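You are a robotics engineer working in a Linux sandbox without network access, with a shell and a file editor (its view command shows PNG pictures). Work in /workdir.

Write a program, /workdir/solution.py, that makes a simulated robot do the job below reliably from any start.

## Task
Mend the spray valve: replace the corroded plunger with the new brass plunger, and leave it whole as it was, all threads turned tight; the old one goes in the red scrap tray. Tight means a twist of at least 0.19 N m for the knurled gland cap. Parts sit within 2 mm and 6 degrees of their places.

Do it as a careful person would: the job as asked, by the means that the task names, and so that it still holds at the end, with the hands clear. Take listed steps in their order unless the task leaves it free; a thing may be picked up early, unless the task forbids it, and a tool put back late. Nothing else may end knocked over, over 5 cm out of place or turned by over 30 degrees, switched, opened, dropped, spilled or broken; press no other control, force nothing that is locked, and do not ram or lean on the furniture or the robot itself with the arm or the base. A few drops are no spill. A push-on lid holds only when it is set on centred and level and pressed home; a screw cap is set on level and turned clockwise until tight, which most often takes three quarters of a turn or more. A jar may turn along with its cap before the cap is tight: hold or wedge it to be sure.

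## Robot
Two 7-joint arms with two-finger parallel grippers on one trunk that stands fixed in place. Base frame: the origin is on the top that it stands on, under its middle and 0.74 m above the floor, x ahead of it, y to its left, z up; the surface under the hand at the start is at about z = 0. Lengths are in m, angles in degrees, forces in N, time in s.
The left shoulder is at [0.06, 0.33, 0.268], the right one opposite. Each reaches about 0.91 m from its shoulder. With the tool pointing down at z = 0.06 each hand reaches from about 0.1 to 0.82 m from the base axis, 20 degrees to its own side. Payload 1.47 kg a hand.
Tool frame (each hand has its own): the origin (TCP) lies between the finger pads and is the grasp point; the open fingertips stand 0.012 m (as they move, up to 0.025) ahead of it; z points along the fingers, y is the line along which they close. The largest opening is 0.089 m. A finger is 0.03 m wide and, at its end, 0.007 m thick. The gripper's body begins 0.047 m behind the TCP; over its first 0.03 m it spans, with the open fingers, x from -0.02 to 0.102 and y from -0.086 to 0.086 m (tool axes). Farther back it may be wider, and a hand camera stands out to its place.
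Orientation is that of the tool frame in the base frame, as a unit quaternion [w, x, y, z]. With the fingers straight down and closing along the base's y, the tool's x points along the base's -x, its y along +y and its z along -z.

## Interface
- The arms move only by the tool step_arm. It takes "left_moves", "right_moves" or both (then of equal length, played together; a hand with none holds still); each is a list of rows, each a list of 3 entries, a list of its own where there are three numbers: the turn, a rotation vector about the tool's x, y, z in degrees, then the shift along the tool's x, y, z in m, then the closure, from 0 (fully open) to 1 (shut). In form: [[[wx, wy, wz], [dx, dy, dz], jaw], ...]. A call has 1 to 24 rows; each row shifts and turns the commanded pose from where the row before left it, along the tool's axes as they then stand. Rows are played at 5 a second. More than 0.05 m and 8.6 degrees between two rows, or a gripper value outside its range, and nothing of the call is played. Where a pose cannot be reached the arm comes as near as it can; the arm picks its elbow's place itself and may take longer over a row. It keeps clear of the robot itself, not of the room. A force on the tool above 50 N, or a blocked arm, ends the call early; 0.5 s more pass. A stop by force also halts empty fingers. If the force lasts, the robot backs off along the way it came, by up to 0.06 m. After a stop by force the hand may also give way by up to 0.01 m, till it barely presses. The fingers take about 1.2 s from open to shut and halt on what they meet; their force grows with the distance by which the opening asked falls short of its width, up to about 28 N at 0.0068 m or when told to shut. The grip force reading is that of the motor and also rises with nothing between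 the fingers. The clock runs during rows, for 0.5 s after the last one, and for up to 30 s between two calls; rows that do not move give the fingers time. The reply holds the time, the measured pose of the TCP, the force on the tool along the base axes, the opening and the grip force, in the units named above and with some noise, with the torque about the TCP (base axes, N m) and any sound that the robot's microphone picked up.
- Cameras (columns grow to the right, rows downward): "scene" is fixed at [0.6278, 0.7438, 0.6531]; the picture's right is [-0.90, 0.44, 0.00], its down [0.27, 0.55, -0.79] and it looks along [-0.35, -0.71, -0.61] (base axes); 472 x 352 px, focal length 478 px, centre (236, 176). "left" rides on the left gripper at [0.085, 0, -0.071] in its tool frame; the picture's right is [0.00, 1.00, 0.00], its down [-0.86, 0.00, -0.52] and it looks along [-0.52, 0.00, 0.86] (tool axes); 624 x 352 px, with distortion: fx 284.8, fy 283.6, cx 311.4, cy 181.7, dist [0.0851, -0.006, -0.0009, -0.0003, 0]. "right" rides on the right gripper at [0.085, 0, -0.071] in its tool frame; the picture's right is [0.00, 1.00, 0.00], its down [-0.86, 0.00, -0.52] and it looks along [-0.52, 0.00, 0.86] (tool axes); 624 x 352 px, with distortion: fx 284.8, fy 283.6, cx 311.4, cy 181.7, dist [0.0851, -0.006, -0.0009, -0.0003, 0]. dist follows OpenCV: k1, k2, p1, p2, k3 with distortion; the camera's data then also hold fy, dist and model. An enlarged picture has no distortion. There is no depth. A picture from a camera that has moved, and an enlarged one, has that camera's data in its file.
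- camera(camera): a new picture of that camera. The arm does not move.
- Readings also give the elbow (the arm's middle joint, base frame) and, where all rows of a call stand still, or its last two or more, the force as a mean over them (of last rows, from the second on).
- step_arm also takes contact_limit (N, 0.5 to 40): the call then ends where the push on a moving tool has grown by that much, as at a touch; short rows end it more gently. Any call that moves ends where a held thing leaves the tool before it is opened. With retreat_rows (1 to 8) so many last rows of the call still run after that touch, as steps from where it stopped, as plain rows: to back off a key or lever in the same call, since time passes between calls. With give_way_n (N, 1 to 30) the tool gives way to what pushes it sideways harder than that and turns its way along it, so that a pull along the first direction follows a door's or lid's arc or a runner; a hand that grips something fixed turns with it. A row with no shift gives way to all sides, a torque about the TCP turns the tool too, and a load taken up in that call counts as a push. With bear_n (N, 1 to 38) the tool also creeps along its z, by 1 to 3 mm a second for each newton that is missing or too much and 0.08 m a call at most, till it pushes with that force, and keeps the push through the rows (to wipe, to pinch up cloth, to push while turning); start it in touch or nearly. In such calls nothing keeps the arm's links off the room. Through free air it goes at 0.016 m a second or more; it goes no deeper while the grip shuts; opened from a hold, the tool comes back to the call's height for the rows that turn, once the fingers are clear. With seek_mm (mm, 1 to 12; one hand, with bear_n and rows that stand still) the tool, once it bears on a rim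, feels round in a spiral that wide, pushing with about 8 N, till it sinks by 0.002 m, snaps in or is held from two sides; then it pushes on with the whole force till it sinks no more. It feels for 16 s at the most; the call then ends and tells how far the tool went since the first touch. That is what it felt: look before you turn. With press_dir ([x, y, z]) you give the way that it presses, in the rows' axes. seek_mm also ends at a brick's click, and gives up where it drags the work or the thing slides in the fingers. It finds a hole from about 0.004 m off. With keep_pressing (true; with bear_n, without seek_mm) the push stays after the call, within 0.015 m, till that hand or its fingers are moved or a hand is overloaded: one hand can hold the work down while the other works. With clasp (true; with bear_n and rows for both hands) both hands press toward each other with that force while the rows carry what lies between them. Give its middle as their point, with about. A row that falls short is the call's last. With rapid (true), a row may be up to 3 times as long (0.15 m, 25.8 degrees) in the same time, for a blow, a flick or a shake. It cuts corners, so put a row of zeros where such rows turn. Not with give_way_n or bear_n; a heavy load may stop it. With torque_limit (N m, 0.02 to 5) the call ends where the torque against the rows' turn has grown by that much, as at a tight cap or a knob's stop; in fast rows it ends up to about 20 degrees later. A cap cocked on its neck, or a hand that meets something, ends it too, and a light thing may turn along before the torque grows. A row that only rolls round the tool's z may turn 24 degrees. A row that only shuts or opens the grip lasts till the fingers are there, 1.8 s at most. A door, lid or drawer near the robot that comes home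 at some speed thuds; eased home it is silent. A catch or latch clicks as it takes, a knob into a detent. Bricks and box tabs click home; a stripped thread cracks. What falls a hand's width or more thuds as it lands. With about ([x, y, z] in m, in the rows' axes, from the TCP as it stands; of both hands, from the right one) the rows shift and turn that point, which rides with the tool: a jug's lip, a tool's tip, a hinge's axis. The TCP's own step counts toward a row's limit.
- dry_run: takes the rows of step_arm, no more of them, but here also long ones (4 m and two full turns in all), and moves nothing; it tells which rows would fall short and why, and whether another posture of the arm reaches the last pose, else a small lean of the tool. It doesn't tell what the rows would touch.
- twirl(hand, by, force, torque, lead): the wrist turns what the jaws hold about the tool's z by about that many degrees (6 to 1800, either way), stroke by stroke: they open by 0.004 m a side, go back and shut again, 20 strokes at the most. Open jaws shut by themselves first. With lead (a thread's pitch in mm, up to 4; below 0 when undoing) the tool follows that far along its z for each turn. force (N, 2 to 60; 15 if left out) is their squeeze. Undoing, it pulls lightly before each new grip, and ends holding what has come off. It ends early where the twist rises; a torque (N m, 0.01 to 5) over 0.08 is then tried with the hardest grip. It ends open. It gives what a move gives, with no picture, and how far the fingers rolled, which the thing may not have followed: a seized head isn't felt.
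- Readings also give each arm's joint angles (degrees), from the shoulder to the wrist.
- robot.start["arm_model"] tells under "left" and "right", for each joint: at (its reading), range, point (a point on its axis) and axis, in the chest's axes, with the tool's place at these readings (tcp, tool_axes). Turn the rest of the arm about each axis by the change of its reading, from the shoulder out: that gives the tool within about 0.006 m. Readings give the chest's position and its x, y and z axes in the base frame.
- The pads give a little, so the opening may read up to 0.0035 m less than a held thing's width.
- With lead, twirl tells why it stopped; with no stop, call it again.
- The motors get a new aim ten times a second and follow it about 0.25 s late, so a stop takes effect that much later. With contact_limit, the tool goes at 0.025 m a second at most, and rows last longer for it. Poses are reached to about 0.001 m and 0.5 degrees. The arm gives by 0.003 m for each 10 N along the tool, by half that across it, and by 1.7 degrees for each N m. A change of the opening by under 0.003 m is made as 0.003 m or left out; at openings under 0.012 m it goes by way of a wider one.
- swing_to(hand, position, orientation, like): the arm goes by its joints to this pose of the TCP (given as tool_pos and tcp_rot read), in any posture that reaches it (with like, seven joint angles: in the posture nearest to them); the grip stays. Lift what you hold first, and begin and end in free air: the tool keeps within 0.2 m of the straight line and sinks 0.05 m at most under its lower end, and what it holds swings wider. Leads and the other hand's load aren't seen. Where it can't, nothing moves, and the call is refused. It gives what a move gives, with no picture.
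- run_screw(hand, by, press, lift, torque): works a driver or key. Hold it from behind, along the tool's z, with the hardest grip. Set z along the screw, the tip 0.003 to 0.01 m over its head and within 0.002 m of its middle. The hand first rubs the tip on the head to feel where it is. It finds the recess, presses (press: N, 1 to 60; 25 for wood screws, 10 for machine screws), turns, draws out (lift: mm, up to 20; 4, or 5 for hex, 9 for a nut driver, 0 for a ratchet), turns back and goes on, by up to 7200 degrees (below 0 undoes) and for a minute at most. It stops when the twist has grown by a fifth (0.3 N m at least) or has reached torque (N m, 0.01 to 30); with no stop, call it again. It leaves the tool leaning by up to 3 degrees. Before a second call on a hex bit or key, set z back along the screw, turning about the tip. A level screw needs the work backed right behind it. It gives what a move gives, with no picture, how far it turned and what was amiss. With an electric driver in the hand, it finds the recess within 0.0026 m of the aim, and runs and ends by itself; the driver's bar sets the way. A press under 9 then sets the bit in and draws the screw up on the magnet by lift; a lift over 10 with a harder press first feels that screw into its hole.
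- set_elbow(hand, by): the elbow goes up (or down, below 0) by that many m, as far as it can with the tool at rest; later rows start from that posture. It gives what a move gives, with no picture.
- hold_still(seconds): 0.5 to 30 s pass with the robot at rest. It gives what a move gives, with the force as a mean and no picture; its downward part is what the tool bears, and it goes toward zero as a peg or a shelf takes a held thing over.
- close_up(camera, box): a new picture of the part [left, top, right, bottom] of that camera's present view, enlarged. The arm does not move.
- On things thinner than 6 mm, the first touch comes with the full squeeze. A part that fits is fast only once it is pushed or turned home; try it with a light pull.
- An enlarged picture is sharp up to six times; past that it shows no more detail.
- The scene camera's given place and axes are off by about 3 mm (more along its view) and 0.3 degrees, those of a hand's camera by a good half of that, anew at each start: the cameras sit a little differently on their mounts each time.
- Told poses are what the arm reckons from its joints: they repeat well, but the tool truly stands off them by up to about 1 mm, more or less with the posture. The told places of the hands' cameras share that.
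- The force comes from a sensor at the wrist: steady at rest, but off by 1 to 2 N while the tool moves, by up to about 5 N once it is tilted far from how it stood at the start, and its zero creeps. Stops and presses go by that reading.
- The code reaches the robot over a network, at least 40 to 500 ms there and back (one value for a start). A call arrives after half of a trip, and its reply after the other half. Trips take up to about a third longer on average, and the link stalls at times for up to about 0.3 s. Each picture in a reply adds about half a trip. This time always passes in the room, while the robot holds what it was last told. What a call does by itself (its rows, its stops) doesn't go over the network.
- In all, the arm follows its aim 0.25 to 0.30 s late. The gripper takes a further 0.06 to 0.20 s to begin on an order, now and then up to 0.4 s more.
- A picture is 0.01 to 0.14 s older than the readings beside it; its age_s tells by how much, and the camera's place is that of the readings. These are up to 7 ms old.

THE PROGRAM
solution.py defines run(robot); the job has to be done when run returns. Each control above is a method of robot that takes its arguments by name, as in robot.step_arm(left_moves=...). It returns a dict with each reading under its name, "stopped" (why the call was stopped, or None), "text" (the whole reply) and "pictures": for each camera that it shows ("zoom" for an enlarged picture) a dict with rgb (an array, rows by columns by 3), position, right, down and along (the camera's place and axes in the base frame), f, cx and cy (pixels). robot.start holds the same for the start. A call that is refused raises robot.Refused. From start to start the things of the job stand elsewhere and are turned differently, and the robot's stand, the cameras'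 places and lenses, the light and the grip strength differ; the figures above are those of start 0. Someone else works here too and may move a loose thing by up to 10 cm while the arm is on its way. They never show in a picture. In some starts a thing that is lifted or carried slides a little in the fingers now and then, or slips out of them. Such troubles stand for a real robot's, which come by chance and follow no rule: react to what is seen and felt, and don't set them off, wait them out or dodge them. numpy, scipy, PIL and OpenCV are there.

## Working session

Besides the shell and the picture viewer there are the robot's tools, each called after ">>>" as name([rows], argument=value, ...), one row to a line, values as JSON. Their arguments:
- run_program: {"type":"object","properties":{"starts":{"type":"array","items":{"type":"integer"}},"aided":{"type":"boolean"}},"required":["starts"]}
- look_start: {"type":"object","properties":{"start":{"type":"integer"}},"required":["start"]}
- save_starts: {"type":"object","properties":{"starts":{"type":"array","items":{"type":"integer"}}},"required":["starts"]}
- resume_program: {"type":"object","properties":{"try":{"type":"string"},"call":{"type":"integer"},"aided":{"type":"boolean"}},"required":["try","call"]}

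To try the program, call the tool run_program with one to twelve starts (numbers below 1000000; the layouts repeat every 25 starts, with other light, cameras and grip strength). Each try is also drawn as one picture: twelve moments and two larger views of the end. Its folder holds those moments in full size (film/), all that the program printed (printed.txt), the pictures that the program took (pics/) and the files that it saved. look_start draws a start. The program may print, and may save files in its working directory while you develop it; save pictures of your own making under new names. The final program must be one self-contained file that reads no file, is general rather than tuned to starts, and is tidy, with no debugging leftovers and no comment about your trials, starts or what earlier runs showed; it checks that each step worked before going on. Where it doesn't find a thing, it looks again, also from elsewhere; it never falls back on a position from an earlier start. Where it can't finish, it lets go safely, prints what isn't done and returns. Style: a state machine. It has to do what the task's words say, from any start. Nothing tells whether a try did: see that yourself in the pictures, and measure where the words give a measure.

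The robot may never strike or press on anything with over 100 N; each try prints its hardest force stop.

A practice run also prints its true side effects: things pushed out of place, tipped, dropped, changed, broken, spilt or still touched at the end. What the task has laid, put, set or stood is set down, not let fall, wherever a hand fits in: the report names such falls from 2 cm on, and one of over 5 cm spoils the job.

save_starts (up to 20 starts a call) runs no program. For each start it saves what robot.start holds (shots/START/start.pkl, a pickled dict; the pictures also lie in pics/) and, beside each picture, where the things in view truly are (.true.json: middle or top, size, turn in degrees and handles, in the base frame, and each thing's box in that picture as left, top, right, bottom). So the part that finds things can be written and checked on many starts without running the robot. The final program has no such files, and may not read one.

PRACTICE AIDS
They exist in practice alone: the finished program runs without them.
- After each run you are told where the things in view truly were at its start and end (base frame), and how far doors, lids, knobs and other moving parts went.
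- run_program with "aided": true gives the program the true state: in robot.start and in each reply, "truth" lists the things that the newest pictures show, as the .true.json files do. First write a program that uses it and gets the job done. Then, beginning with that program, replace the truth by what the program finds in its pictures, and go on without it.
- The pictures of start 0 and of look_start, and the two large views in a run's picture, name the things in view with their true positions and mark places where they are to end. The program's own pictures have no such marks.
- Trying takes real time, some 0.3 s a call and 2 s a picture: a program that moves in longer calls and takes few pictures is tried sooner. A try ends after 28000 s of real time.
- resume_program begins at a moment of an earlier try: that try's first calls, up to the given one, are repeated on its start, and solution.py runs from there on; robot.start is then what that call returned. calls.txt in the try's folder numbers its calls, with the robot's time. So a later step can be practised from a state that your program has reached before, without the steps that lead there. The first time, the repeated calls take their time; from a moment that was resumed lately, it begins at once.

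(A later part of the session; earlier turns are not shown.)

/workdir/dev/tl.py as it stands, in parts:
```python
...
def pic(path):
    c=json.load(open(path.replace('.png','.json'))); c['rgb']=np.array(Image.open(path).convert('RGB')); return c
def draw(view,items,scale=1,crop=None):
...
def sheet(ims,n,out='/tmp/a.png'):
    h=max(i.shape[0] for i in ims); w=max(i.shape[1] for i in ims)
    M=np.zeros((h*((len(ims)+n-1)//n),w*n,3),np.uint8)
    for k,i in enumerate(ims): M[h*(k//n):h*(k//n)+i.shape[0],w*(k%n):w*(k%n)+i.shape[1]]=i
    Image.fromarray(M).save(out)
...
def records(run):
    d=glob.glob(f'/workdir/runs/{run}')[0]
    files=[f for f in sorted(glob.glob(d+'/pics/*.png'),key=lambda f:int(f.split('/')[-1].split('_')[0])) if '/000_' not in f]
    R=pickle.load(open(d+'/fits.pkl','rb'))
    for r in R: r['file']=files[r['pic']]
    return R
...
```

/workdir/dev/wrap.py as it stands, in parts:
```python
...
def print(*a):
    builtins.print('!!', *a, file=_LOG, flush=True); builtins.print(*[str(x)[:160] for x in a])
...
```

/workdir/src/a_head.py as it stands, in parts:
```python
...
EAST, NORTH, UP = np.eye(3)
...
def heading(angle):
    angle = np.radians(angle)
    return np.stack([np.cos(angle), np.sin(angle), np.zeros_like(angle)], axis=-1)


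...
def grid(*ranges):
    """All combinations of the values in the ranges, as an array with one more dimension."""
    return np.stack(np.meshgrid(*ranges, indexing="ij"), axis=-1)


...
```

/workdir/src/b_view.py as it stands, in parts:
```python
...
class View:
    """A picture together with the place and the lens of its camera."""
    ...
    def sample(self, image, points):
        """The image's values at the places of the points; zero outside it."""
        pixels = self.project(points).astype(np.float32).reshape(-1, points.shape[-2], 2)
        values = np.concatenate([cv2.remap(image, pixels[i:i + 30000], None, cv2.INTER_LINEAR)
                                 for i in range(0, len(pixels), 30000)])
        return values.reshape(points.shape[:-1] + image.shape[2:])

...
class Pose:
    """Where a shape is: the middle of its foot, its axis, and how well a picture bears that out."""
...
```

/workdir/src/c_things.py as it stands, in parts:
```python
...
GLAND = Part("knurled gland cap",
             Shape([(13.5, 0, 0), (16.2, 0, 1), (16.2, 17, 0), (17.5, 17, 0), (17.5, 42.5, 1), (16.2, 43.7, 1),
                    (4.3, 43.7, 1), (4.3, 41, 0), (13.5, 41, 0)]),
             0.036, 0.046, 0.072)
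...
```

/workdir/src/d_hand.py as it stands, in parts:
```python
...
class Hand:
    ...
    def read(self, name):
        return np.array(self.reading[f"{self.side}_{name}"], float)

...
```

```bash
cd /workdir; python3 - <<'EOF'
exec(open('/workdir/dev/tl.py').read()); exec(open('/workdir/src/c_things.py').read())
d='runs/018_start25'
fs=[f for f in sorted(glob.glob(d+'/pics/*.png'),key=lambda f:int(f.split('/')[-1].split('_')[0])) if '/000_' not in f]
raw=[f for f in fs if 'zoom' not in f]; print([f.split('/')[-1] for f in raw])
R=[r for r in records('018_start25') if r['fn']=='measure' and r['part']=='knurled gland cap']
ims=[]
for r in R[:10]:
    v=View(pic(r['file']),r['gains'],r['tool'][0],r['mount']); im=draw(v,[(GLAND.shape,Pose(*r['found']))]); ims.append(cv2.resize(im,(250,int(250*im.shape[0]/im.shape[1]))))
sheet(ims,5,'/tmp/b.png')
# valve from above, rectified
out=[]
for run,(x,y),yaw in (('018_start25',(0.391,0.155),-143),('018_start37',(0.251,-0.141),-60),('018_start40',(0.268,0.223),-125)):
    fs=[f for f in sorted(glob.glob(f'runs/{run}/pics/*.png'),key=lambda f:int(f.split('/')[-1].split('_')[0])) if '/000_' not in f]
    z=[i for i,f in enumerate(fs) if 'zoom' in f][0]; v=View(pic(fs[z-1]))
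    g=grid(np.arange(0.1,-0.1,-0.0005),np.arange(-0.1,0.2,0.0006),[0.012])[:,:,0]
    P=np.array([x,y,0])+g[...,1:2]*heading(yaw)+g[...,0:1]*heading(yaw+90)+g[...,2:]*UP
    out.append(v.sample(v.rgb,P).clip(0,255).astype(np.uint8)); print(((v.eye-[x,y,0])@np.array([heading(yaw),heading(yaw+90),UP]).T))
sheet(out,3)
A=np.array(Image.open('/tmp/a.png'));B=np.array(Image.open('/tmp/b.png')); sheet([A,B],1); im=Image.open('/tmp/a.png'); M=Image.new('RGB',(1500,400+B.shape[0])); M.paste(Image.fromarray(A),(0,0)); M.paste(Image.fromarray(B),(0,400)); M.save('/tmp/a.png')
EOF
```

```text
['005_left.png', '016_left.png', '034_left.png', '098_left.png', '114_left.png', '138_left.png', '162_left.png', '254_left.png', '265_left.png', '282_left.png']
[ 0.0822 -0.0189  0.3399]
[ 0.0756 -0.0351  0.3403]
[-0.0592 -0.061   0.3403]
```

View /tmp/a.png

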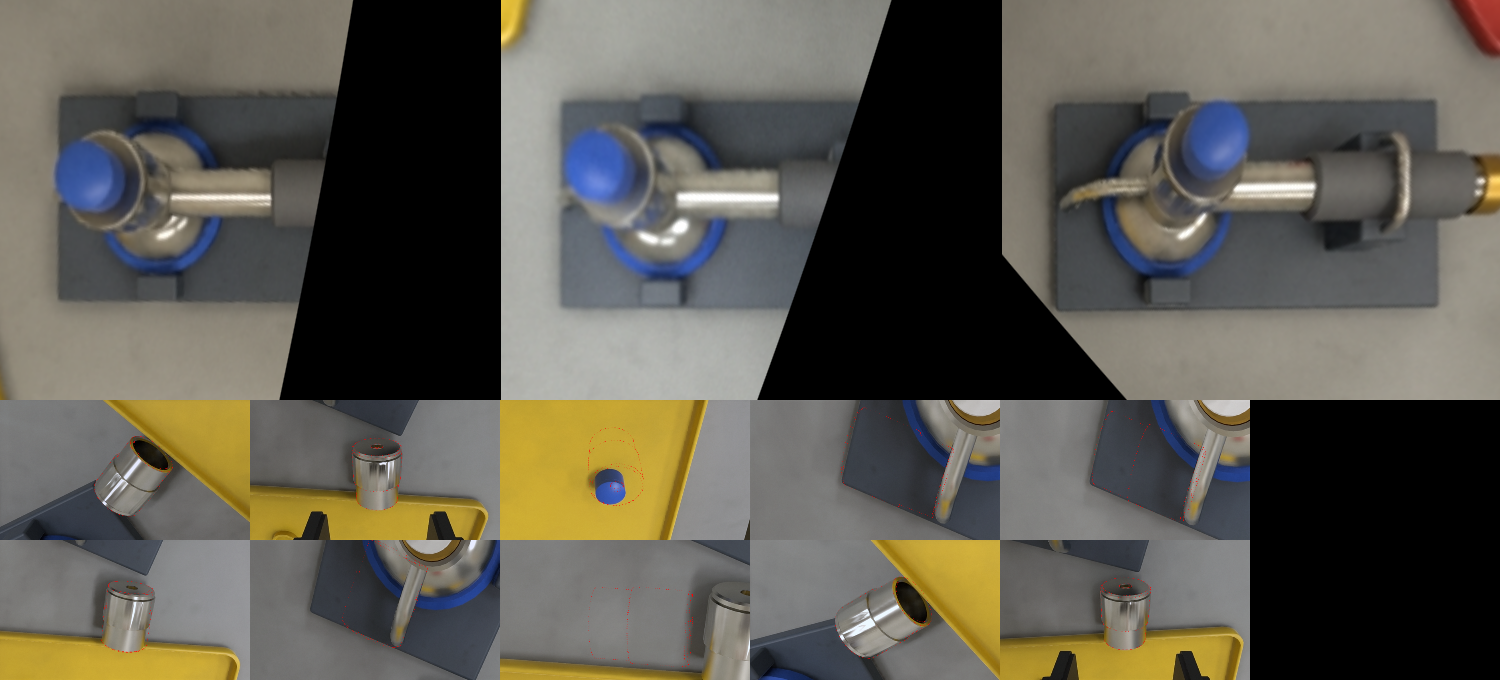

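```bash
cd /workdir && cat src/a_head.py src/b_view.py
```

```text
"""Mends the spray valve: strips it, scraps the corroded plunger and rebuilds it round the new one.

Lengths are in metres and angles in degrees, unless a name or a comment says otherwise.
"""
import functools
from contextlib import suppress
from dataclasses import dataclass

import cv2
import numpy as np
from scipy import ndimage
from scipy.spatial import KDTree
from scipy.spatial.transform import Rotation

MM = 0.001
EAST, NORTH, UP = np.eye(3)


# ---------------------------------------------------------------- geometry

def unit(vector):
    return vector / np.linalg.norm(vector, axis=-1, keepdims=True)


def at_height(point, z):
    return np.array([point[0], point[1], z])


def apart(a, b):
    """Distance on the level between two points, or two arrays of points."""
    return np.linalg.norm(np.asarray(a)[..., :2] - np.asarray(b)[..., :2], axis=-1)


def bearing(vector):
    return np.degrees(np.arctan2(vector[1], vector[0]))


def heading(angle):
    angle = np.radians(angle)
    return np.stack([np.cos(angle), np.sin(angle), np.zeros_like(angle)], axis=-1)


def wrap(angle):
    return (angle + 180) % 360 - 180


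def turn(axis, angle):
    return Rotation.from_rotvec(np.asarray(axis) * angle, degrees=True).as_matrix()


def angle_between(a, b):
    return np.degrees(np.arccos(np.clip(unit(a) @ unit(b), -1, 1)))


def frame_along(axis):
    """Some rotation whose z is the given axis."""
    return Rotation.align_vectors([axis], [UP])[0].as_matrix()


def grid(*ranges):
    """All combinations of the values in the ranges, as an array with one more dimension."""
    return np.stack(np.meshgrid(*ranges, indexing="ij"), axis=-1)


def peaks(scores, count):
    """Indices of the highest local maxima of an array, best first."""
    found = np.argwhere(scores == ndimage.maximum_filter(scores, size=3))
    return [tuple(index) for index in found[np.argsort(-scores[tuple(found.T)])][:count]]


class Shape:
    """A solid of revolution, from its half section: (radius, height, shows as an edge) in mm."""

    CELL = 0.1 * MM

    def __init__(self, *sections):
        self.sections = [np.array(section, float) * [MM, MM, 1] for section in sections]
        self.corners = np.vstack(self.sections)[:, :2]
        self.radius, self.height = self.corners.max(axis=0)
        self.solid = np.zeros((int(self.height / self.CELL) + 3, int(self.radius / self.CELL) + 3), np.uint8)
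        for section in self.sections:
            cv2.fillPoly(self.solid, [np.round(section[:, :2] / self.CELL).astype(np.int32)], 1)
        self.solid[0] = 0
        self.solid = cv2.erode(self.solid, np.ones((5, 5), np.uint8))

    def on(self, other, height):
        """This shape standing at a height above the foot of another, as one shape."""
        raised = [section + [0, height, 0] for section in self.sections]
        return Shape(*[section / [MM, MM, 1] for section in other.sections + raised])

    def contains(self, points):
        rows = (points[..., 2] / self.CELL).astype(int).clip(0, self.solid.shape[0] - 1)
        columns = (np.hypot(points[..., 0], points[..., 1]) / self.CELL).astype(int)
        return self.solid[rows, columns.clip(0, self.solid.shape[1] - 1)] > 0

    def outline(self, eye, spacing=MM):
        """Points and tangents of the edges that are seen from the eye, all in the shape's frame."""
        distance, side = np.hypot(eye[0], eye[1]), bearing(eye)
        points, tangents = [], []
        for section in self.sections:
            slopes = np.roll(section[:, :2], -1, axis=0) - section[:, :2]
            normals = unit(slopes)[:, ::-1] * [1, -1]
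            for i, (radius, z, sharp) in enumerate(section):
                if radius == 0:
                    continue
                angles = np.linspace(-180, 180, int(2 * np.pi * radius / spacing), endpoint=False)
                outward = distance * np.cos(np.radians(angles)) - radius
                before, after = (n[0] * outward + n[1] * (eye[2] - z) > 0 for n in normals[[i - 1, i]])
                angles = side + angles[before | after if sharp else before ^ after]
                points.append(radius * heading(angles) + z * UP)
                tangents.append(heading(angles + 90))
                limb = (radius * normals[i, 0] - normals[i, 1] * (eye[2] - z), distance * normals[i, 0])
                if abs(limb[0]) < abs(limb[1]):
                    count = int(np.linalg.norm(slopes[i]) / spacing)
                    for sign in (-1, 1):
                        out = heading(side + sign * np.degrees(np.arccos(limb[0] / limb[1])))
                        along = slopes[i, 0] * out + slopes[i, 1] * UP
                        points.append(radius * out + z * UP + np.outer((np.arange(count) + 0.5) / max(count, 1), along))
                        tangents.append(np.tile(unit(along), (count, 1)))
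        points, tangents = np.vstack(points), np.vstack(tangents)
        rays = points[:, None] + unit(eye - points)[:, None] * np.arange(0.5 * MM, 0.08, 0.7 * MM)[:, None]
        seen = ~self.contains(rays).any(axis=1)
        return points[seen], tangents[seen]


# ---------------------------------------------------------------- pictures

class View:
    """A picture together with the place and the lens of its camera."""

    def __init__(self, picture, gains=1.0, tcp=None, mount=None):
        """A hand's camera is placed by the TCP and by its mount, which is its way from there in its own axes."""
        self.rgb = (picture["rgb"] * gains).astype(np.float32)
        self.axes = np.array([picture[key] for key in ("right", "down", "along")], float)
        self.eye = np.array(picture["position"], float) if tcp is None else tcp + mount @ self.axes
        self.focal = np.array([picture["f"], picture.get("fy", picture["f"])])
        self.centre = np.array([picture["cx"], picture["cy"]]) - 0.5
        self.distortion = picture.get("dist", (0, 0))[:2]
        self.size = np.array(self.rgb.shape[1::-1])
        self.tensors = {}

    def project(self, points):
        local = (points - self.eye) @ self.axes.T
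        plane = local[..., :2] / np.maximum(local[..., 2:], MM)
        square = np.minimum((plane ** 2).sum(axis=-1, keepdims=True), 4)
        stretch = 1 + square * (self.distortion[0] + square * self.distortion[1])
        return plane * stretch * self.focal + self.centre

    def covers(self, points):
        pixels = self.project(points)
        return ((pixels >= 1) & (pixels <= self.size - 2)).all(axis=-1)

    def sample(self, image, points):
        """The image's values at the places of the points; zero outside it."""
        pixels = self.project(points).astype(np.float32).reshape(-1, points.shape[-2], 2)
        values = np.concatenate([cv2.remap(image, pixels[i:i + 30000], None, cv2.INTER_LINEAR)
                                 for i in range(0, len(pixels), 30000)])
        return values.reshape(points.shape[:-1] + image.shape[2:])

    def gradient_tensor(self, blur):
        blur = round(max(blur, 0.9), 1)
        if blur not in self.tensors:
            smooth = cv2.GaussianBlur(np.log(self.rgb + 15), (0, 0), blur) * blur
            gx, gy = np.gradient(smooth, axis=1), np.gradient(smooth, axis=0)
            self.tensors[blur] = np.dstack([(gx * gx).sum(2), (gx * gy).sum(2), (gy * gy).sum(2)])
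        return self.tensors[blur]

    def edge_match(self, points, tangents, moves, blur):
        """How well the picture's edges follow an outline (0 to 1), for each displacement of its points."""
        along = unit(self.project(points + 0.1 * MM * tangents) - self.project(points))
        scale = self.focal[0] / np.mean((points - self.eye) @ self.axes[2])
        xx, xy, yy = np.moveaxis(self.sample(self.gradient_tensor(blur * scale), points + moves), -1, 0)
        lengthwise = xx * along[:, 0] ** 2 + 2 * xy * along[:, 0] * along[:, 1] + yy * along[:, 1] ** 2
        across, lengthwise = np.sqrt(np.abs(xx + yy - lengthwise)), np.sqrt(np.abs(lengthwise))
        return ((across - lengthwise) / (across + 0.06)).mean(axis=-1)


@dataclass
class Pose:
    """Where a shape is: the middle of its foot, its axis, and how well a picture bears that out."""
    foot: np.ndarray
    axis: np.ndarray = None
    score: float = 0.0

    def __post_init__(self):
        self.axis = UP if self.axis is None else self.axis

    def at(self, height):
        return self.foot + height * self.axis

    @property
    def upright(self):
        return bool(self.axis[2] > 0.9)

    @property
    def lying(self):
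        return bool(abs(self.axis[2]) < 0.5)


def resting(shape, place, axis=UP):
    """The pose in which a shape rests on the floor with its middle over a place."""
    lowest = (shape.corners @ [-np.hypot(axis[0], axis[1]), axis[2]]).min()
    return Pose(at_height(place - axis * shape.height / 2, place[2] - lowest), axis)


def seen_outline(view, shape, pose, spacing=MM):
    frame = frame_along(pose.axis)
    points, tangents = shape.outline((view.eye - pose.foot) @ frame, spacing)
    return pose.foot + points @ frame.T, tangents @ frame.T


def match(view, shape, pose, blur=0.3 * MM):
    return view.edge_match(*seen_outline(view, shape, pose), np.zeros(3), blur)


def search_step(view, shape, pose, shifts, swivels, counts, step, keep):
    """The best poses on a grid round a pose; a swivel's step moves the shape's ends by about one step."""
    points, tangents = seen_outline(view, shape, pose, max(MM, 1.5 * step))
    middle, arm = pose.at(shape.height / 2), max(shape.height / 2, shape.radius)
    fields = [np.broadcast_to(shift, points.shape) for shift in shifts]
    fields += [np.cross(swivel, points - middle) / arm for swivel in swivels]
    amounts = grid(*[step * np.arange(-count, count + 1) for count in counts])
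    scores = view.edge_match(points, tangents, np.tensordot(amounts, fields, 1), 0.6 * step)
    found = []
    for index in peaks(scores, keep):
        shift = amounts[index][:len(shifts)] @ np.reshape(shifts, (-1, 3))
        swivel = amounts[index][len(shifts):] @ np.reshape(swivels, (-1, 3)) / arm
        axis = Rotation.from_rotvec(swivel).apply(pose.axis)
        found.append(Pose(middle + shift - axis * shape.height / 2, axis, float(scores[index])))
    return found


def fit(view, shape, guess, span, shifts=(EAST, NORTH), swivels=(), step=0.8 * MM, keep=4):
    """The pose within a span of the guess at which a shape's outline best follows the picture's edges."""
    freedoms = len(shifts) + len(swivels)
    counts = np.broadcast_to(np.ceil(np.divide(span, step)).astype(int), freedoms)
    poses = search_step(view, shape, guess, shifts, swivels, counts, step, keep)
    while step > 0.11 * MM:
        step /= 2
        poses = [search_step(view, shape, pose, shifts, swivels, [2] * freedoms, step, 1)[0] for pose in poses]
        poses = sorted(poses, key=lambda pose: -pose.score)[:max(1, len(poses) - 1)]
    return poses[0]
```

```bash
cd /workdir && cat src/c_things.py src/d_hand.py
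```

```text
# ---------------------------------------------------------------- the things of the job

@dataclass(frozen=True, eq=False)
class Part:
    name: str
    shape: Shape
    width: float            # where the fingers take it
    grip: float             # height of the TCP over its foot
    seat: float             # height of its foot on the valve
    colour: str = ""
    droop: float = 0.0      # of its axis when it lies on its side
    play: float = 0.002     # how far above its seat it may seem to be


PLUNGER = Shape([(0, 0, 0), (8, 0, 1), (8, 10, 1), (3.75, 10, 0), (3.75, 61, 0), (2.75, 62, 1), (0, 62, 0)])
OLD = Part("corroded plunger", PLUNGER, 0.0075, 0.054, 0.070, "green", droop=4.8)
NEW = Part("new brass plunger", PLUNGER, 0.0075, 0.054, 0.070, "brass", droop=4.8)
SPRING = Part("return spring", Shape([(5.2, 0.5, 0), (6.8, 0.5, 1), (6.8, 21.3, 1), (5.2, 21.3, 1)]),
              0.014, 0.032, 0.080, play=0.004)
BUSH = Part("gland bush", Shape([(4.2, 0, 0), (9.5, 0, 1), (9.5, 9, 1), (5.2, 9, 1), (4.2, 8, 0)]),
            0.019, 0.0275, 0.102)
GLAND = Part("knurled gland cap",
             Shape([(13.5, 0, 0), (16.2, 0, 1), (16.2, 17, 0), (17.5, 17, 0), (17.5, 42.5, 1), (16.2, 43.7, 1),
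                    (4.3, 43.7, 1), (4.3, 41, 0), (13.5, 41, 0)]),
             0.036, 0.046, 0.072)
CAP = Part("blue push cap",
           Shape([(0, 0, 0), (11, 0, 1), (11, 14, 0), (10.2, 15.5, 0), (7.8, 16.8, 0), (4, 17.7, 0), (0, 18, 0)]),
           0.022, 0.0275, 0.120, "blue")
NECK = Shape([(0, 50, 0), (17, 50, 0), (17, 69.6, 1), (15.5, 71.5, 1), (12.8, 71.5, 0), (12.8, 81.3, 1),
              (12, 82, 0), (9.2, 82, 1), (8.2, 81, 1), (8.2, 70, 0), (0, 70, 0)])

WORN = (OLD, SPRING, BUSH, GLAND, CAP)
MENDED = (NEW, SPRING, BUSH, GLAND, CAP)

THREAD_PITCH = 1.5 * MM
THREAD_LENGTH = 6.5 * MM
TRAY_FLOOR, TRAY_RIM = 0.004, 0.014
TRAY_SIZES = {"yellow": (0.20, 0.23), "red": (0.13, 0.16)}
WORK_AREA = ((-0.05, 0.80), (-0.70, 0.70))


@functools.cache
def stack_shape(parts, perch=0.0):
    """The valve's neck with these parts on it, the topmost perched that high above its seat."""
    return parts[-1].shape.on(stack_shape(parts[:-1]), parts[-1].seat + perch) if parts else NECK


def toppled_axes(part):
    """The ways in which a part can lie on its side or stand on its head."""
    axes = [unit(heading(yaw) - np.tan(np.radians(part.droop)) * UP) for yaw in range(0, 360, 10)]
    return axes + [-UP] * (part in (GLAND, CAP))


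@dataclass
class Tray:
    centre: np.ndarray
    yaw: float
    size: tuple
    score: float

    def points(self, local):
        return self.centre + local @ np.array([heading(self.yaw), heading(self.yaw + 90)])

    def margin(self, points):
        """How far points lie inside the rim."""
        local = (points - self.centre) @ np.array([heading(self.yaw), heading(self.yaw + 90)]).T
        return (np.divide(self.size, 2) - np.abs(local)).min(axis=-1)

    def rim(self, beyond=0.0):
        corners = np.array([(-1, -1), (1, -1), (1, 1), (-1, 1), (-1, -1)]) * (np.divide(self.size, 2) + beyond)
        return self.points(np.vstack([np.linspace(a, b, 24) for a, b in zip(corners, corners[1:])]))


# ---------------------------------------------------------------- finding things

def white_balance(pictures):
    """Channel gains that make the prevailing near-grey of a camera's pictures grey."""
    pixels = np.vstack([picture["rgb"][::3, ::3].reshape(-1, 3) for picture in pictures]).astype(float)
    pixels = np.log(pixels[(pixels.min(axis=1) > 45) & (pixels.max(axis=1) < 245)])
    tints = pixels - pixels.mean(axis=1, keepdims=True)
    tint = np.zeros(3)
    for tolerance in (0.35, 0.2, 0.12):
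        near = tints[np.linalg.norm(tints - tint, axis=1) < tolerance]
        tint = np.median(near, axis=0) if len(near) else tint
    return np.exp(-tint)


def colour_mask(view, colour):
    """How surely each pixel has the named colour, from 0 to 1."""
    red, green, blue = np.moveaxis(np.log(cv2.GaussianBlur(view.rgb, (0, 0), 0.7) + 8), -1, 0)
    warm, sunny = red - green, green - blue
    margin = {
        "blue": lambda: np.minimum(-sunny - 0.30, blue - red - 0.45),
        "yellow": lambda: np.minimum(sunny - 0.45, np.minimum(0.42 - warm, warm + 0.1)),
        "red": lambda: np.minimum(warm - 0.5, warm - 1.5 * sunny - 0.35),
        "green": lambda: np.minimum(-warm - 0.10, sunny + 0.05),
        "brass": lambda: np.minimum(warm - 0.22, sunny - 0.35),
    }[colour]()
    return np.clip(0.5 + margin / 0.12, 0, 1).astype(np.float32)


def floor_grid(area, cell, z):
    return grid(*[np.arange(low, high, cell) for low, high in area], [z])[:, :, 0]


def area_round(point, reach):
    return [(middle - reach, middle + reach) for middle in point[:2]]


def kernel_offsets(reach, cell):
    steps = cell * np.arange(-int(reach / cell), int(reach / cell) + 1)
    return grid(steps, steps, [0])[:, :, 0]


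def mean_over(image, kernel):
    return cv2.filter2D(image, -1, kernel / kernel.sum(), borderType=cv2.BORDER_CONSTANT)


def find_tray(views, colour, cell=3 * MM):
    """The place where a tray's rectangle best covers its colour in the views."""
    size = TRAY_SIZES[colour]
    masks = [colour_mask(view, colour) for view in views]

    def coloured_on(floor):
        return np.max([view.sample(mask, floor) for view, mask in zip(views, masks)], axis=0)

    floor = floor_grid(WORK_AREA, 0.01, 0.011)
    densest = floor[peaks(ndimage.gaussian_filter(coloured_on(floor), 4), 1)[0]]
    floor = floor_grid(area_round(densest, 0.24), cell, 0.011)
    coloured = coloured_on(floor)
    seen = np.max([view.sample((view.rgb.max(axis=2) > 70).astype(np.float32), floor) for view in views], axis=0)
    evidence = coloured - 0.3 * seen * (1 - coloured)
    offsets = kernel_offsets(np.hypot(*size) / 2 + 0.02, cell)
    best = Tray(np.zeros(3), 0.0, size, 0.0)
    for yaw in np.arange(0.0, 180, 2):
        margin = Tray(np.zeros(3), yaw, size, 0).margin(offsets)
        scores = mean_over(evidence, margin > 0) - mean_over(coloured, (margin <= 0) & (margin > -0.018))
        index = np.unravel_index(scores.argmax(), scores.shape)
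        if scores[index] > best.score:
            best = Tray(at_height(floor[index], TRAY_FLOOR), yaw, size, float(scores[index]))
    return best


def find_valve(views, capped, area=WORK_AREA, cell=2 * MM):
    """The likeliest place of the valve's axis, by the blue ring round its base and by the blue cap."""
    floor = floor_grid(area, cell, 0.0)
    radii = apart(kernel_offsets(0.07, cell), np.zeros(2))
    total = np.zeros(floor.shape[:2])
    for view in views:
        blue = colour_mask(view, "blue")
        wide = cv2.dilate(blue, np.ones((3, 3), np.uint8))
        score = mean_over(view.sample(wide, floor + 0.024 * UP), np.abs(radii - 0.036) < 0.002)
        score -= mean_over(view.sample(blue, floor + 0.024 * UP), (radii < 0.02) | (np.abs(radii - 0.06) < 0.004))
        if capped:
            score += np.minimum(score, 0.5 * mean_over(view.sample(wide, floor + 0.131 * UP), radii < 0.008))
        total += np.maximum(score, 0)
    index = np.unravel_index(total.argmax(), total.shape)
    return Pose(floor[index], score=float(total[index]))


def find_part(view, part, middle, axes, count=6):
    """The likeliest poses of a part on the table round a point, given the axes that it may have."""
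    tiles = middle + grid(*[np.arange(-0.12, 0.13, 0.06)] * 2, [0]).reshape(-1, 3)
    poses = [search_step(view, part.shape, resting(part.shape, tile, axis), (EAST, NORTH), (), (13, 13), 2.4 * MM, 1)[0]
             for tile in tiles[view.covers(tiles)] for axis in axes]
    poses = [fit(view, part.shape, pose, 0.0024, swivels=[UP] * pose.lying, keep=1)
             for pose in distinct(part, poses, view)[:3 * count]]
    return distinct(part, poses, view)[:count]


def distinct(part, poses, view):
    """The poses that have the part's colour, best first, without those that repeat a better one."""
    mask = colour_mask(view, part.colour) if part.colour else None
    kept = []
    for pose in sorted(poses, key=lambda pose: -pose.score):
        core = pose.at(part.shape.height * np.linspace(0.1, 0.9, 9)[:, None])
        if mask is None or view.sample(mask, core).mean() > 0.35:
            if all(apart(pose.foot, other.foot) > 0.008 or pose.axis @ other.axis < 0.9 for other in kept):
                kept.append(pose)
    return kept


def bare_reach(view, places):
    """How far round each place a view shows nothing but smooth floor."""
    tensor = view.gradient_tensor(1.2)
    smooth = (tensor[..., 0] + tensor[..., 2] < 0.05 ** 2) & (view.rgb.max(axis=2) > 70)
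    floor = floor_grid(area_round(places.mean(axis=0), 0.16), 2 * MM, TRAY_FLOOR)
    rough = ndimage.binary_opening(view.sample(smooth.astype(np.float32), floor) < 0.5, np.ones((2, 2)))
    return KDTree(floor[rough]).query(places)[0]


# ---------------------------------------------------------------- the robot

FINGER_LEAD = 0.0254    # of the fingertips before the TCP, at small openings
FULL_OPENING = 0.089
SQUEEZE = 0.007
TWIST_LIMIT = 128       # of the wrist's roll, either side of its middle
REACH = (0.205, 0.69)


class Hitch(Exception):
    """A step did not go as it should."""


@dataclass(frozen=True, eq=False)
class Aim:
    """A pose of the tool with its fingers closing on the level; yaw is the side on which the camera rides."""
    position: np.ndarray
    yaw: float
    pitch: float = 0.0

    @property
    def rotation(self):
        return turn(UP, self.yaw) @ np.diag([1.0, -1, -1]) @ turn(NORTH, self.pitch)

    def at(self, z):
        return Aim(at_height(self.position, z), self.yaw, self.pitch)

    def raised(self, by):
        return self.at(self.position[2] + by)

    def towards(self, other, share):
        return Aim(*[a + (b - a) * share for a, b in zip((self.position, self.yaw, self.pitch),
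                                                         (other.position, other.yaw, other.pitch))])


class Arm:
    """The kinematics of one arm."""

    def __init__(self, start, side):
        model = start["arm_model"][side]
        chest, axes = np.array(start["chest position"]), np.array(start["chest axes"])
        self.readings = np.array(model["at"])
        self.points, self.axes = chest + model["point"] @ axes, unit(model["axis"] @ axes)
        self.tcp, self.tool = chest + model["tcp"] @ axes, (model["tool_axes"] @ axes).T
        self.base = at_height(self.points[0], 0)

    def forward(self, angles):
        rotation, shift, points, axes = np.eye(3), np.zeros(3), [], []
        for point, axis, angle in zip(self.points, self.axes, angles - self.readings):
            points.append(rotation @ point + shift)
            axes.append(rotation @ axis)
            joint = turn(axis, angle)
            shift, rotation = shift + rotation @ (point - joint @ point), rotation @ joint
        return rotation @ self.tcp + shift, rotation @ self.tool, np.array(points), np.array(axes)

    def upright_posture(self, aim):
        """Joint angles that reach an aim with the elbow straight over the line from the shoulder."""
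        angles = np.array([bearing(aim.position - self.base) * self.axes[0, 2], 0, 0, 60, 0, 60, 0])
        _, rotation, _, axes = self.forward(angles)
        angles[6] = wrap(aim.yaw - bearing(rotation[:, 0])) * np.sign(axes[6, 2])
        free = [0, 1, 3, 4, 5, 6]
        for _ in range(25):
            position, rotation, points, axes = self.forward(angles)
            error = np.r_[aim.position - position, 0.3 * Rotation.from_matrix(aim.rotation @ rotation.T).as_rotvec()]
            jacobian = np.vstack([np.cross(axes, position - points).T, 0.3 * axes.T])[:, free]
            change = np.degrees(np.linalg.solve(jacobian.T @ jacobian + 1e-4 * np.eye(6), jacobian.T @ error))
            angles[free] += change / max(1, np.abs(change).max() / 20)
        return wrap(angles)


class Hand:
    """One hand with its camera. It keeps track of the pose that it was last told."""

    def __init__(self, robot, side):
        self.robot, self.side, self.reading = robot, side, robot.start
        self.arm = Arm(robot.start, side)
        self.width = FULL_OPENING
        self.aim = self.aim_at(self.position, bearing(self.rotation[:, 0]))
        self.told = self.position, self.rotation
        self.height_unsure, self.adrift = False, True
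        self.first_picture = robot.start["pictures"][side]
        self.first_pose = self.position, self.rotation
        self.gains = white_balance([self.first_picture])
        camera = View(self.first_picture)
        self.mount = camera.axes @ (camera.eye - self.position)

    def read(self, name):
        return np.array(self.reading[f"{self.side}_{name}"], float)

    @property
    def position(self):
        return self.read("tool_pos")

    @property
    def rotation(self):
        return Rotation.from_quat(np.roll(self.read("tcp_rot"), -1)).as_matrix()

    def azimuth(self, point):
        return bearing(point - self.arm.base)

    def aim_at(self, position, yaw, pitch=0.0):
        """An aim whose yaw is counted from the wrist's middle, so that no move rolls through its end stop."""
        return Aim(position, self.azimuth(position) + wrap(yaw - self.azimuth(position)), pitch)

    def aim_near(self, position):
        """An aim with the present yaw, as far as the wrist allows it."""
        azimuth = self.azimuth(position)
        return Aim(position, azimuth + np.clip(self.aim.yaw - azimuth, -TWIST_LIMIT, TWIST_LIMIT))

    def reaches(self, points):
        distance = apart(points, self.arm.base)
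        return (distance > REACH[0]) & (distance < REACH[1])

    def swing(self, aim, posture=None):
        posture = self.arm.upright_posture(aim) if posture is None else posture
        try:
            self.reading = self.robot.swing_to(
                hand=self.side, position=aim.position.tolist(),
                orientation=np.roll(Rotation.from_matrix(aim.rotation).as_quat(), 1).tolist(),
                like=posture.tolist())
        except self.robot.Refused as refusal:
            raise Hitch(f"the arm finds no way: {refusal}") from refusal
        self.aim, self.told = aim, (aim.position, aim.rotation)
        self.height_unsure = self.adrift = False
        if self.reading["stopped"]:
            self.halted()
            raise Hitch(self.reading["stopped"])

    def steady(self):
        """Raises an elbow that has swung aside, and tells the robot the aim anew where a stop has blurred it."""
        if abs(self.read("joint angles")[2]) > 50:
            self.reading, self.adrift = self.robot.set_elbow(hand=self.side, by=0.2), True
        if self.adrift:
            self.swing(self.aim, self.read("joint angles"))

    def halted(self):
        """Takes the measured pose for the told one, as the robot does after a stop."""
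        rotation = self.rotation
        yaw = bearing(rotation[:, 1]) + 90
        self.told, self.adrift = (self.position, rotation), True
        self.aim = Aim(self.position, self.aim.yaw + wrap(yaw - self.aim.yaw),
                       np.degrees(np.arctan2(rotation[2, 0], -rotation[2, 2])))

    def path(self, aims, step, roll):
        path, last = [], self.aim
        for aim in aims:
            shift = np.linalg.norm(aim.position - last.position)
            turned = np.hypot(aim.yaw - last.yaw, aim.pitch - last.pitch)
            rolls_only = apart(aim.position, last.position) < 1e-9 and shift < 0.003 and aim.pitch == last.pitch == 0
            count = int(np.ceil(max(shift / step, turned / (roll if rolls_only else 8), 1e-9)))
            path += [last.towards(aim, (i + 1) / count) for i in range(count)]
            last = aim
        return path

    def send(self, path, **limits):
        rows, (position, rotation) = [], self.told
        for aim in path:
            rows.append([Rotation.from_matrix(rotation.T @ aim.rotation).as_rotvec(degrees=True).round(5).tolist(),
                         (rotation.T @ (aim.position - position)).round(7).tolist(),
                         float(np.clip(1 - self.width / FULL_OPENING, 0, 1))])
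            position, rotation = aim.position, aim.rotation
        self.reading = self.robot.step_arm(**{f"{self.side}_moves": rows}, **limits)
        self.aim, self.told = path[-1], (position, rotation)

    def play(self, path, limits):
        """Plays one call's rows; tells whether one of the limits ended it."""
        start, position = self.aim, path[-1].position
        self.send(path, **limits)
        stopped = self.reading["stopped"]
        if stopped and "contact_limit" in limits and "as was asked" in stopped:
            line = position - start.position
            self.aim = start.towards(path[-1], np.clip((self.position - start.position) @ line / (line @ line), 0, 1))
            self.told, self.height_unsure = (self.aim.position, self.aim.rotation), True
        elif stopped and "torque_limit" in limits and "torque" in stopped:
            self.aim = min([start] + path, key=lambda aim: angle_between(aim.rotation[:, 0], self.rotation[:, 0]))
            self.halted()
        elif stopped or np.linalg.norm(self.position - position) > 0.006:
            self.aim = min([start] + path, key=lambda aim: angle_between(aim.rotation[:, 0], self.rotation[:, 0]))
            self.halted()
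            raise Hitch(stopped or "the arm fell short of its aim")
        return bool(stopped)

    def move(self, *aims, width=None, step=0.04, roll=23.5, **limits):
        """Moves along straight lines through the aims; tells whether one of the limits ended the move."""
        if width is not None:
            self.width = width
        path = self.path(aims, step, roll)
        for i in range(0, len(path), 24):
            if self.play(path[i:i + 24], limits):
                return True
        if self.height_unsure and not limits and path[-1].position[2] > path[0].position[2]:
            self.aim, self.height_unsure = self.aim.at(self.position[2]), False
            self.told = self.aim.position, self.aim.rotation
        return False

    def seek(self, force):
        """Bears down and feels round for the opening that the held part has missed."""
        self.send([self.aim] * 2, bear_n=force, seek_mm=4)
        self.halted()

    def grips(self, width):
        return abs(self.read("opening") - width) < 0.004 and self.read("gripper_force") > 5

    def set_opening(self, width):
        self.move(self.aim, width=width)

    def look(self):
        return View(self.robot.camera(camera=self.side)["pictures"][self.side], self.gains, self.position, self.mount)

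    def look_closely(self, points, margin):
        """An enlarged view of the points and of a margin round them."""
        first_position, first_rotation = self.first_pose
        as_at_first = first_position + (points - self.position) @ self.rotation @ first_rotation.T
        camera = View(self.first_picture)
        pixels = camera.project(as_at_first[:, None] + margin * grid(*[(-0.7, 0.7)] * 3).reshape(-1, 3)).reshape(-1, 2)
        low = np.clip(pixels.min(axis=0), 0, camera.size - 60)
        high = np.clip(pixels.max(axis=0), low + 60, camera.size)
        reply = self.robot.close_up(camera=self.side, box=[int(value) for value in (*low, *high)])
        return View(reply["pictures"]["zoom"], self.gains, self.position, self.mount)
```

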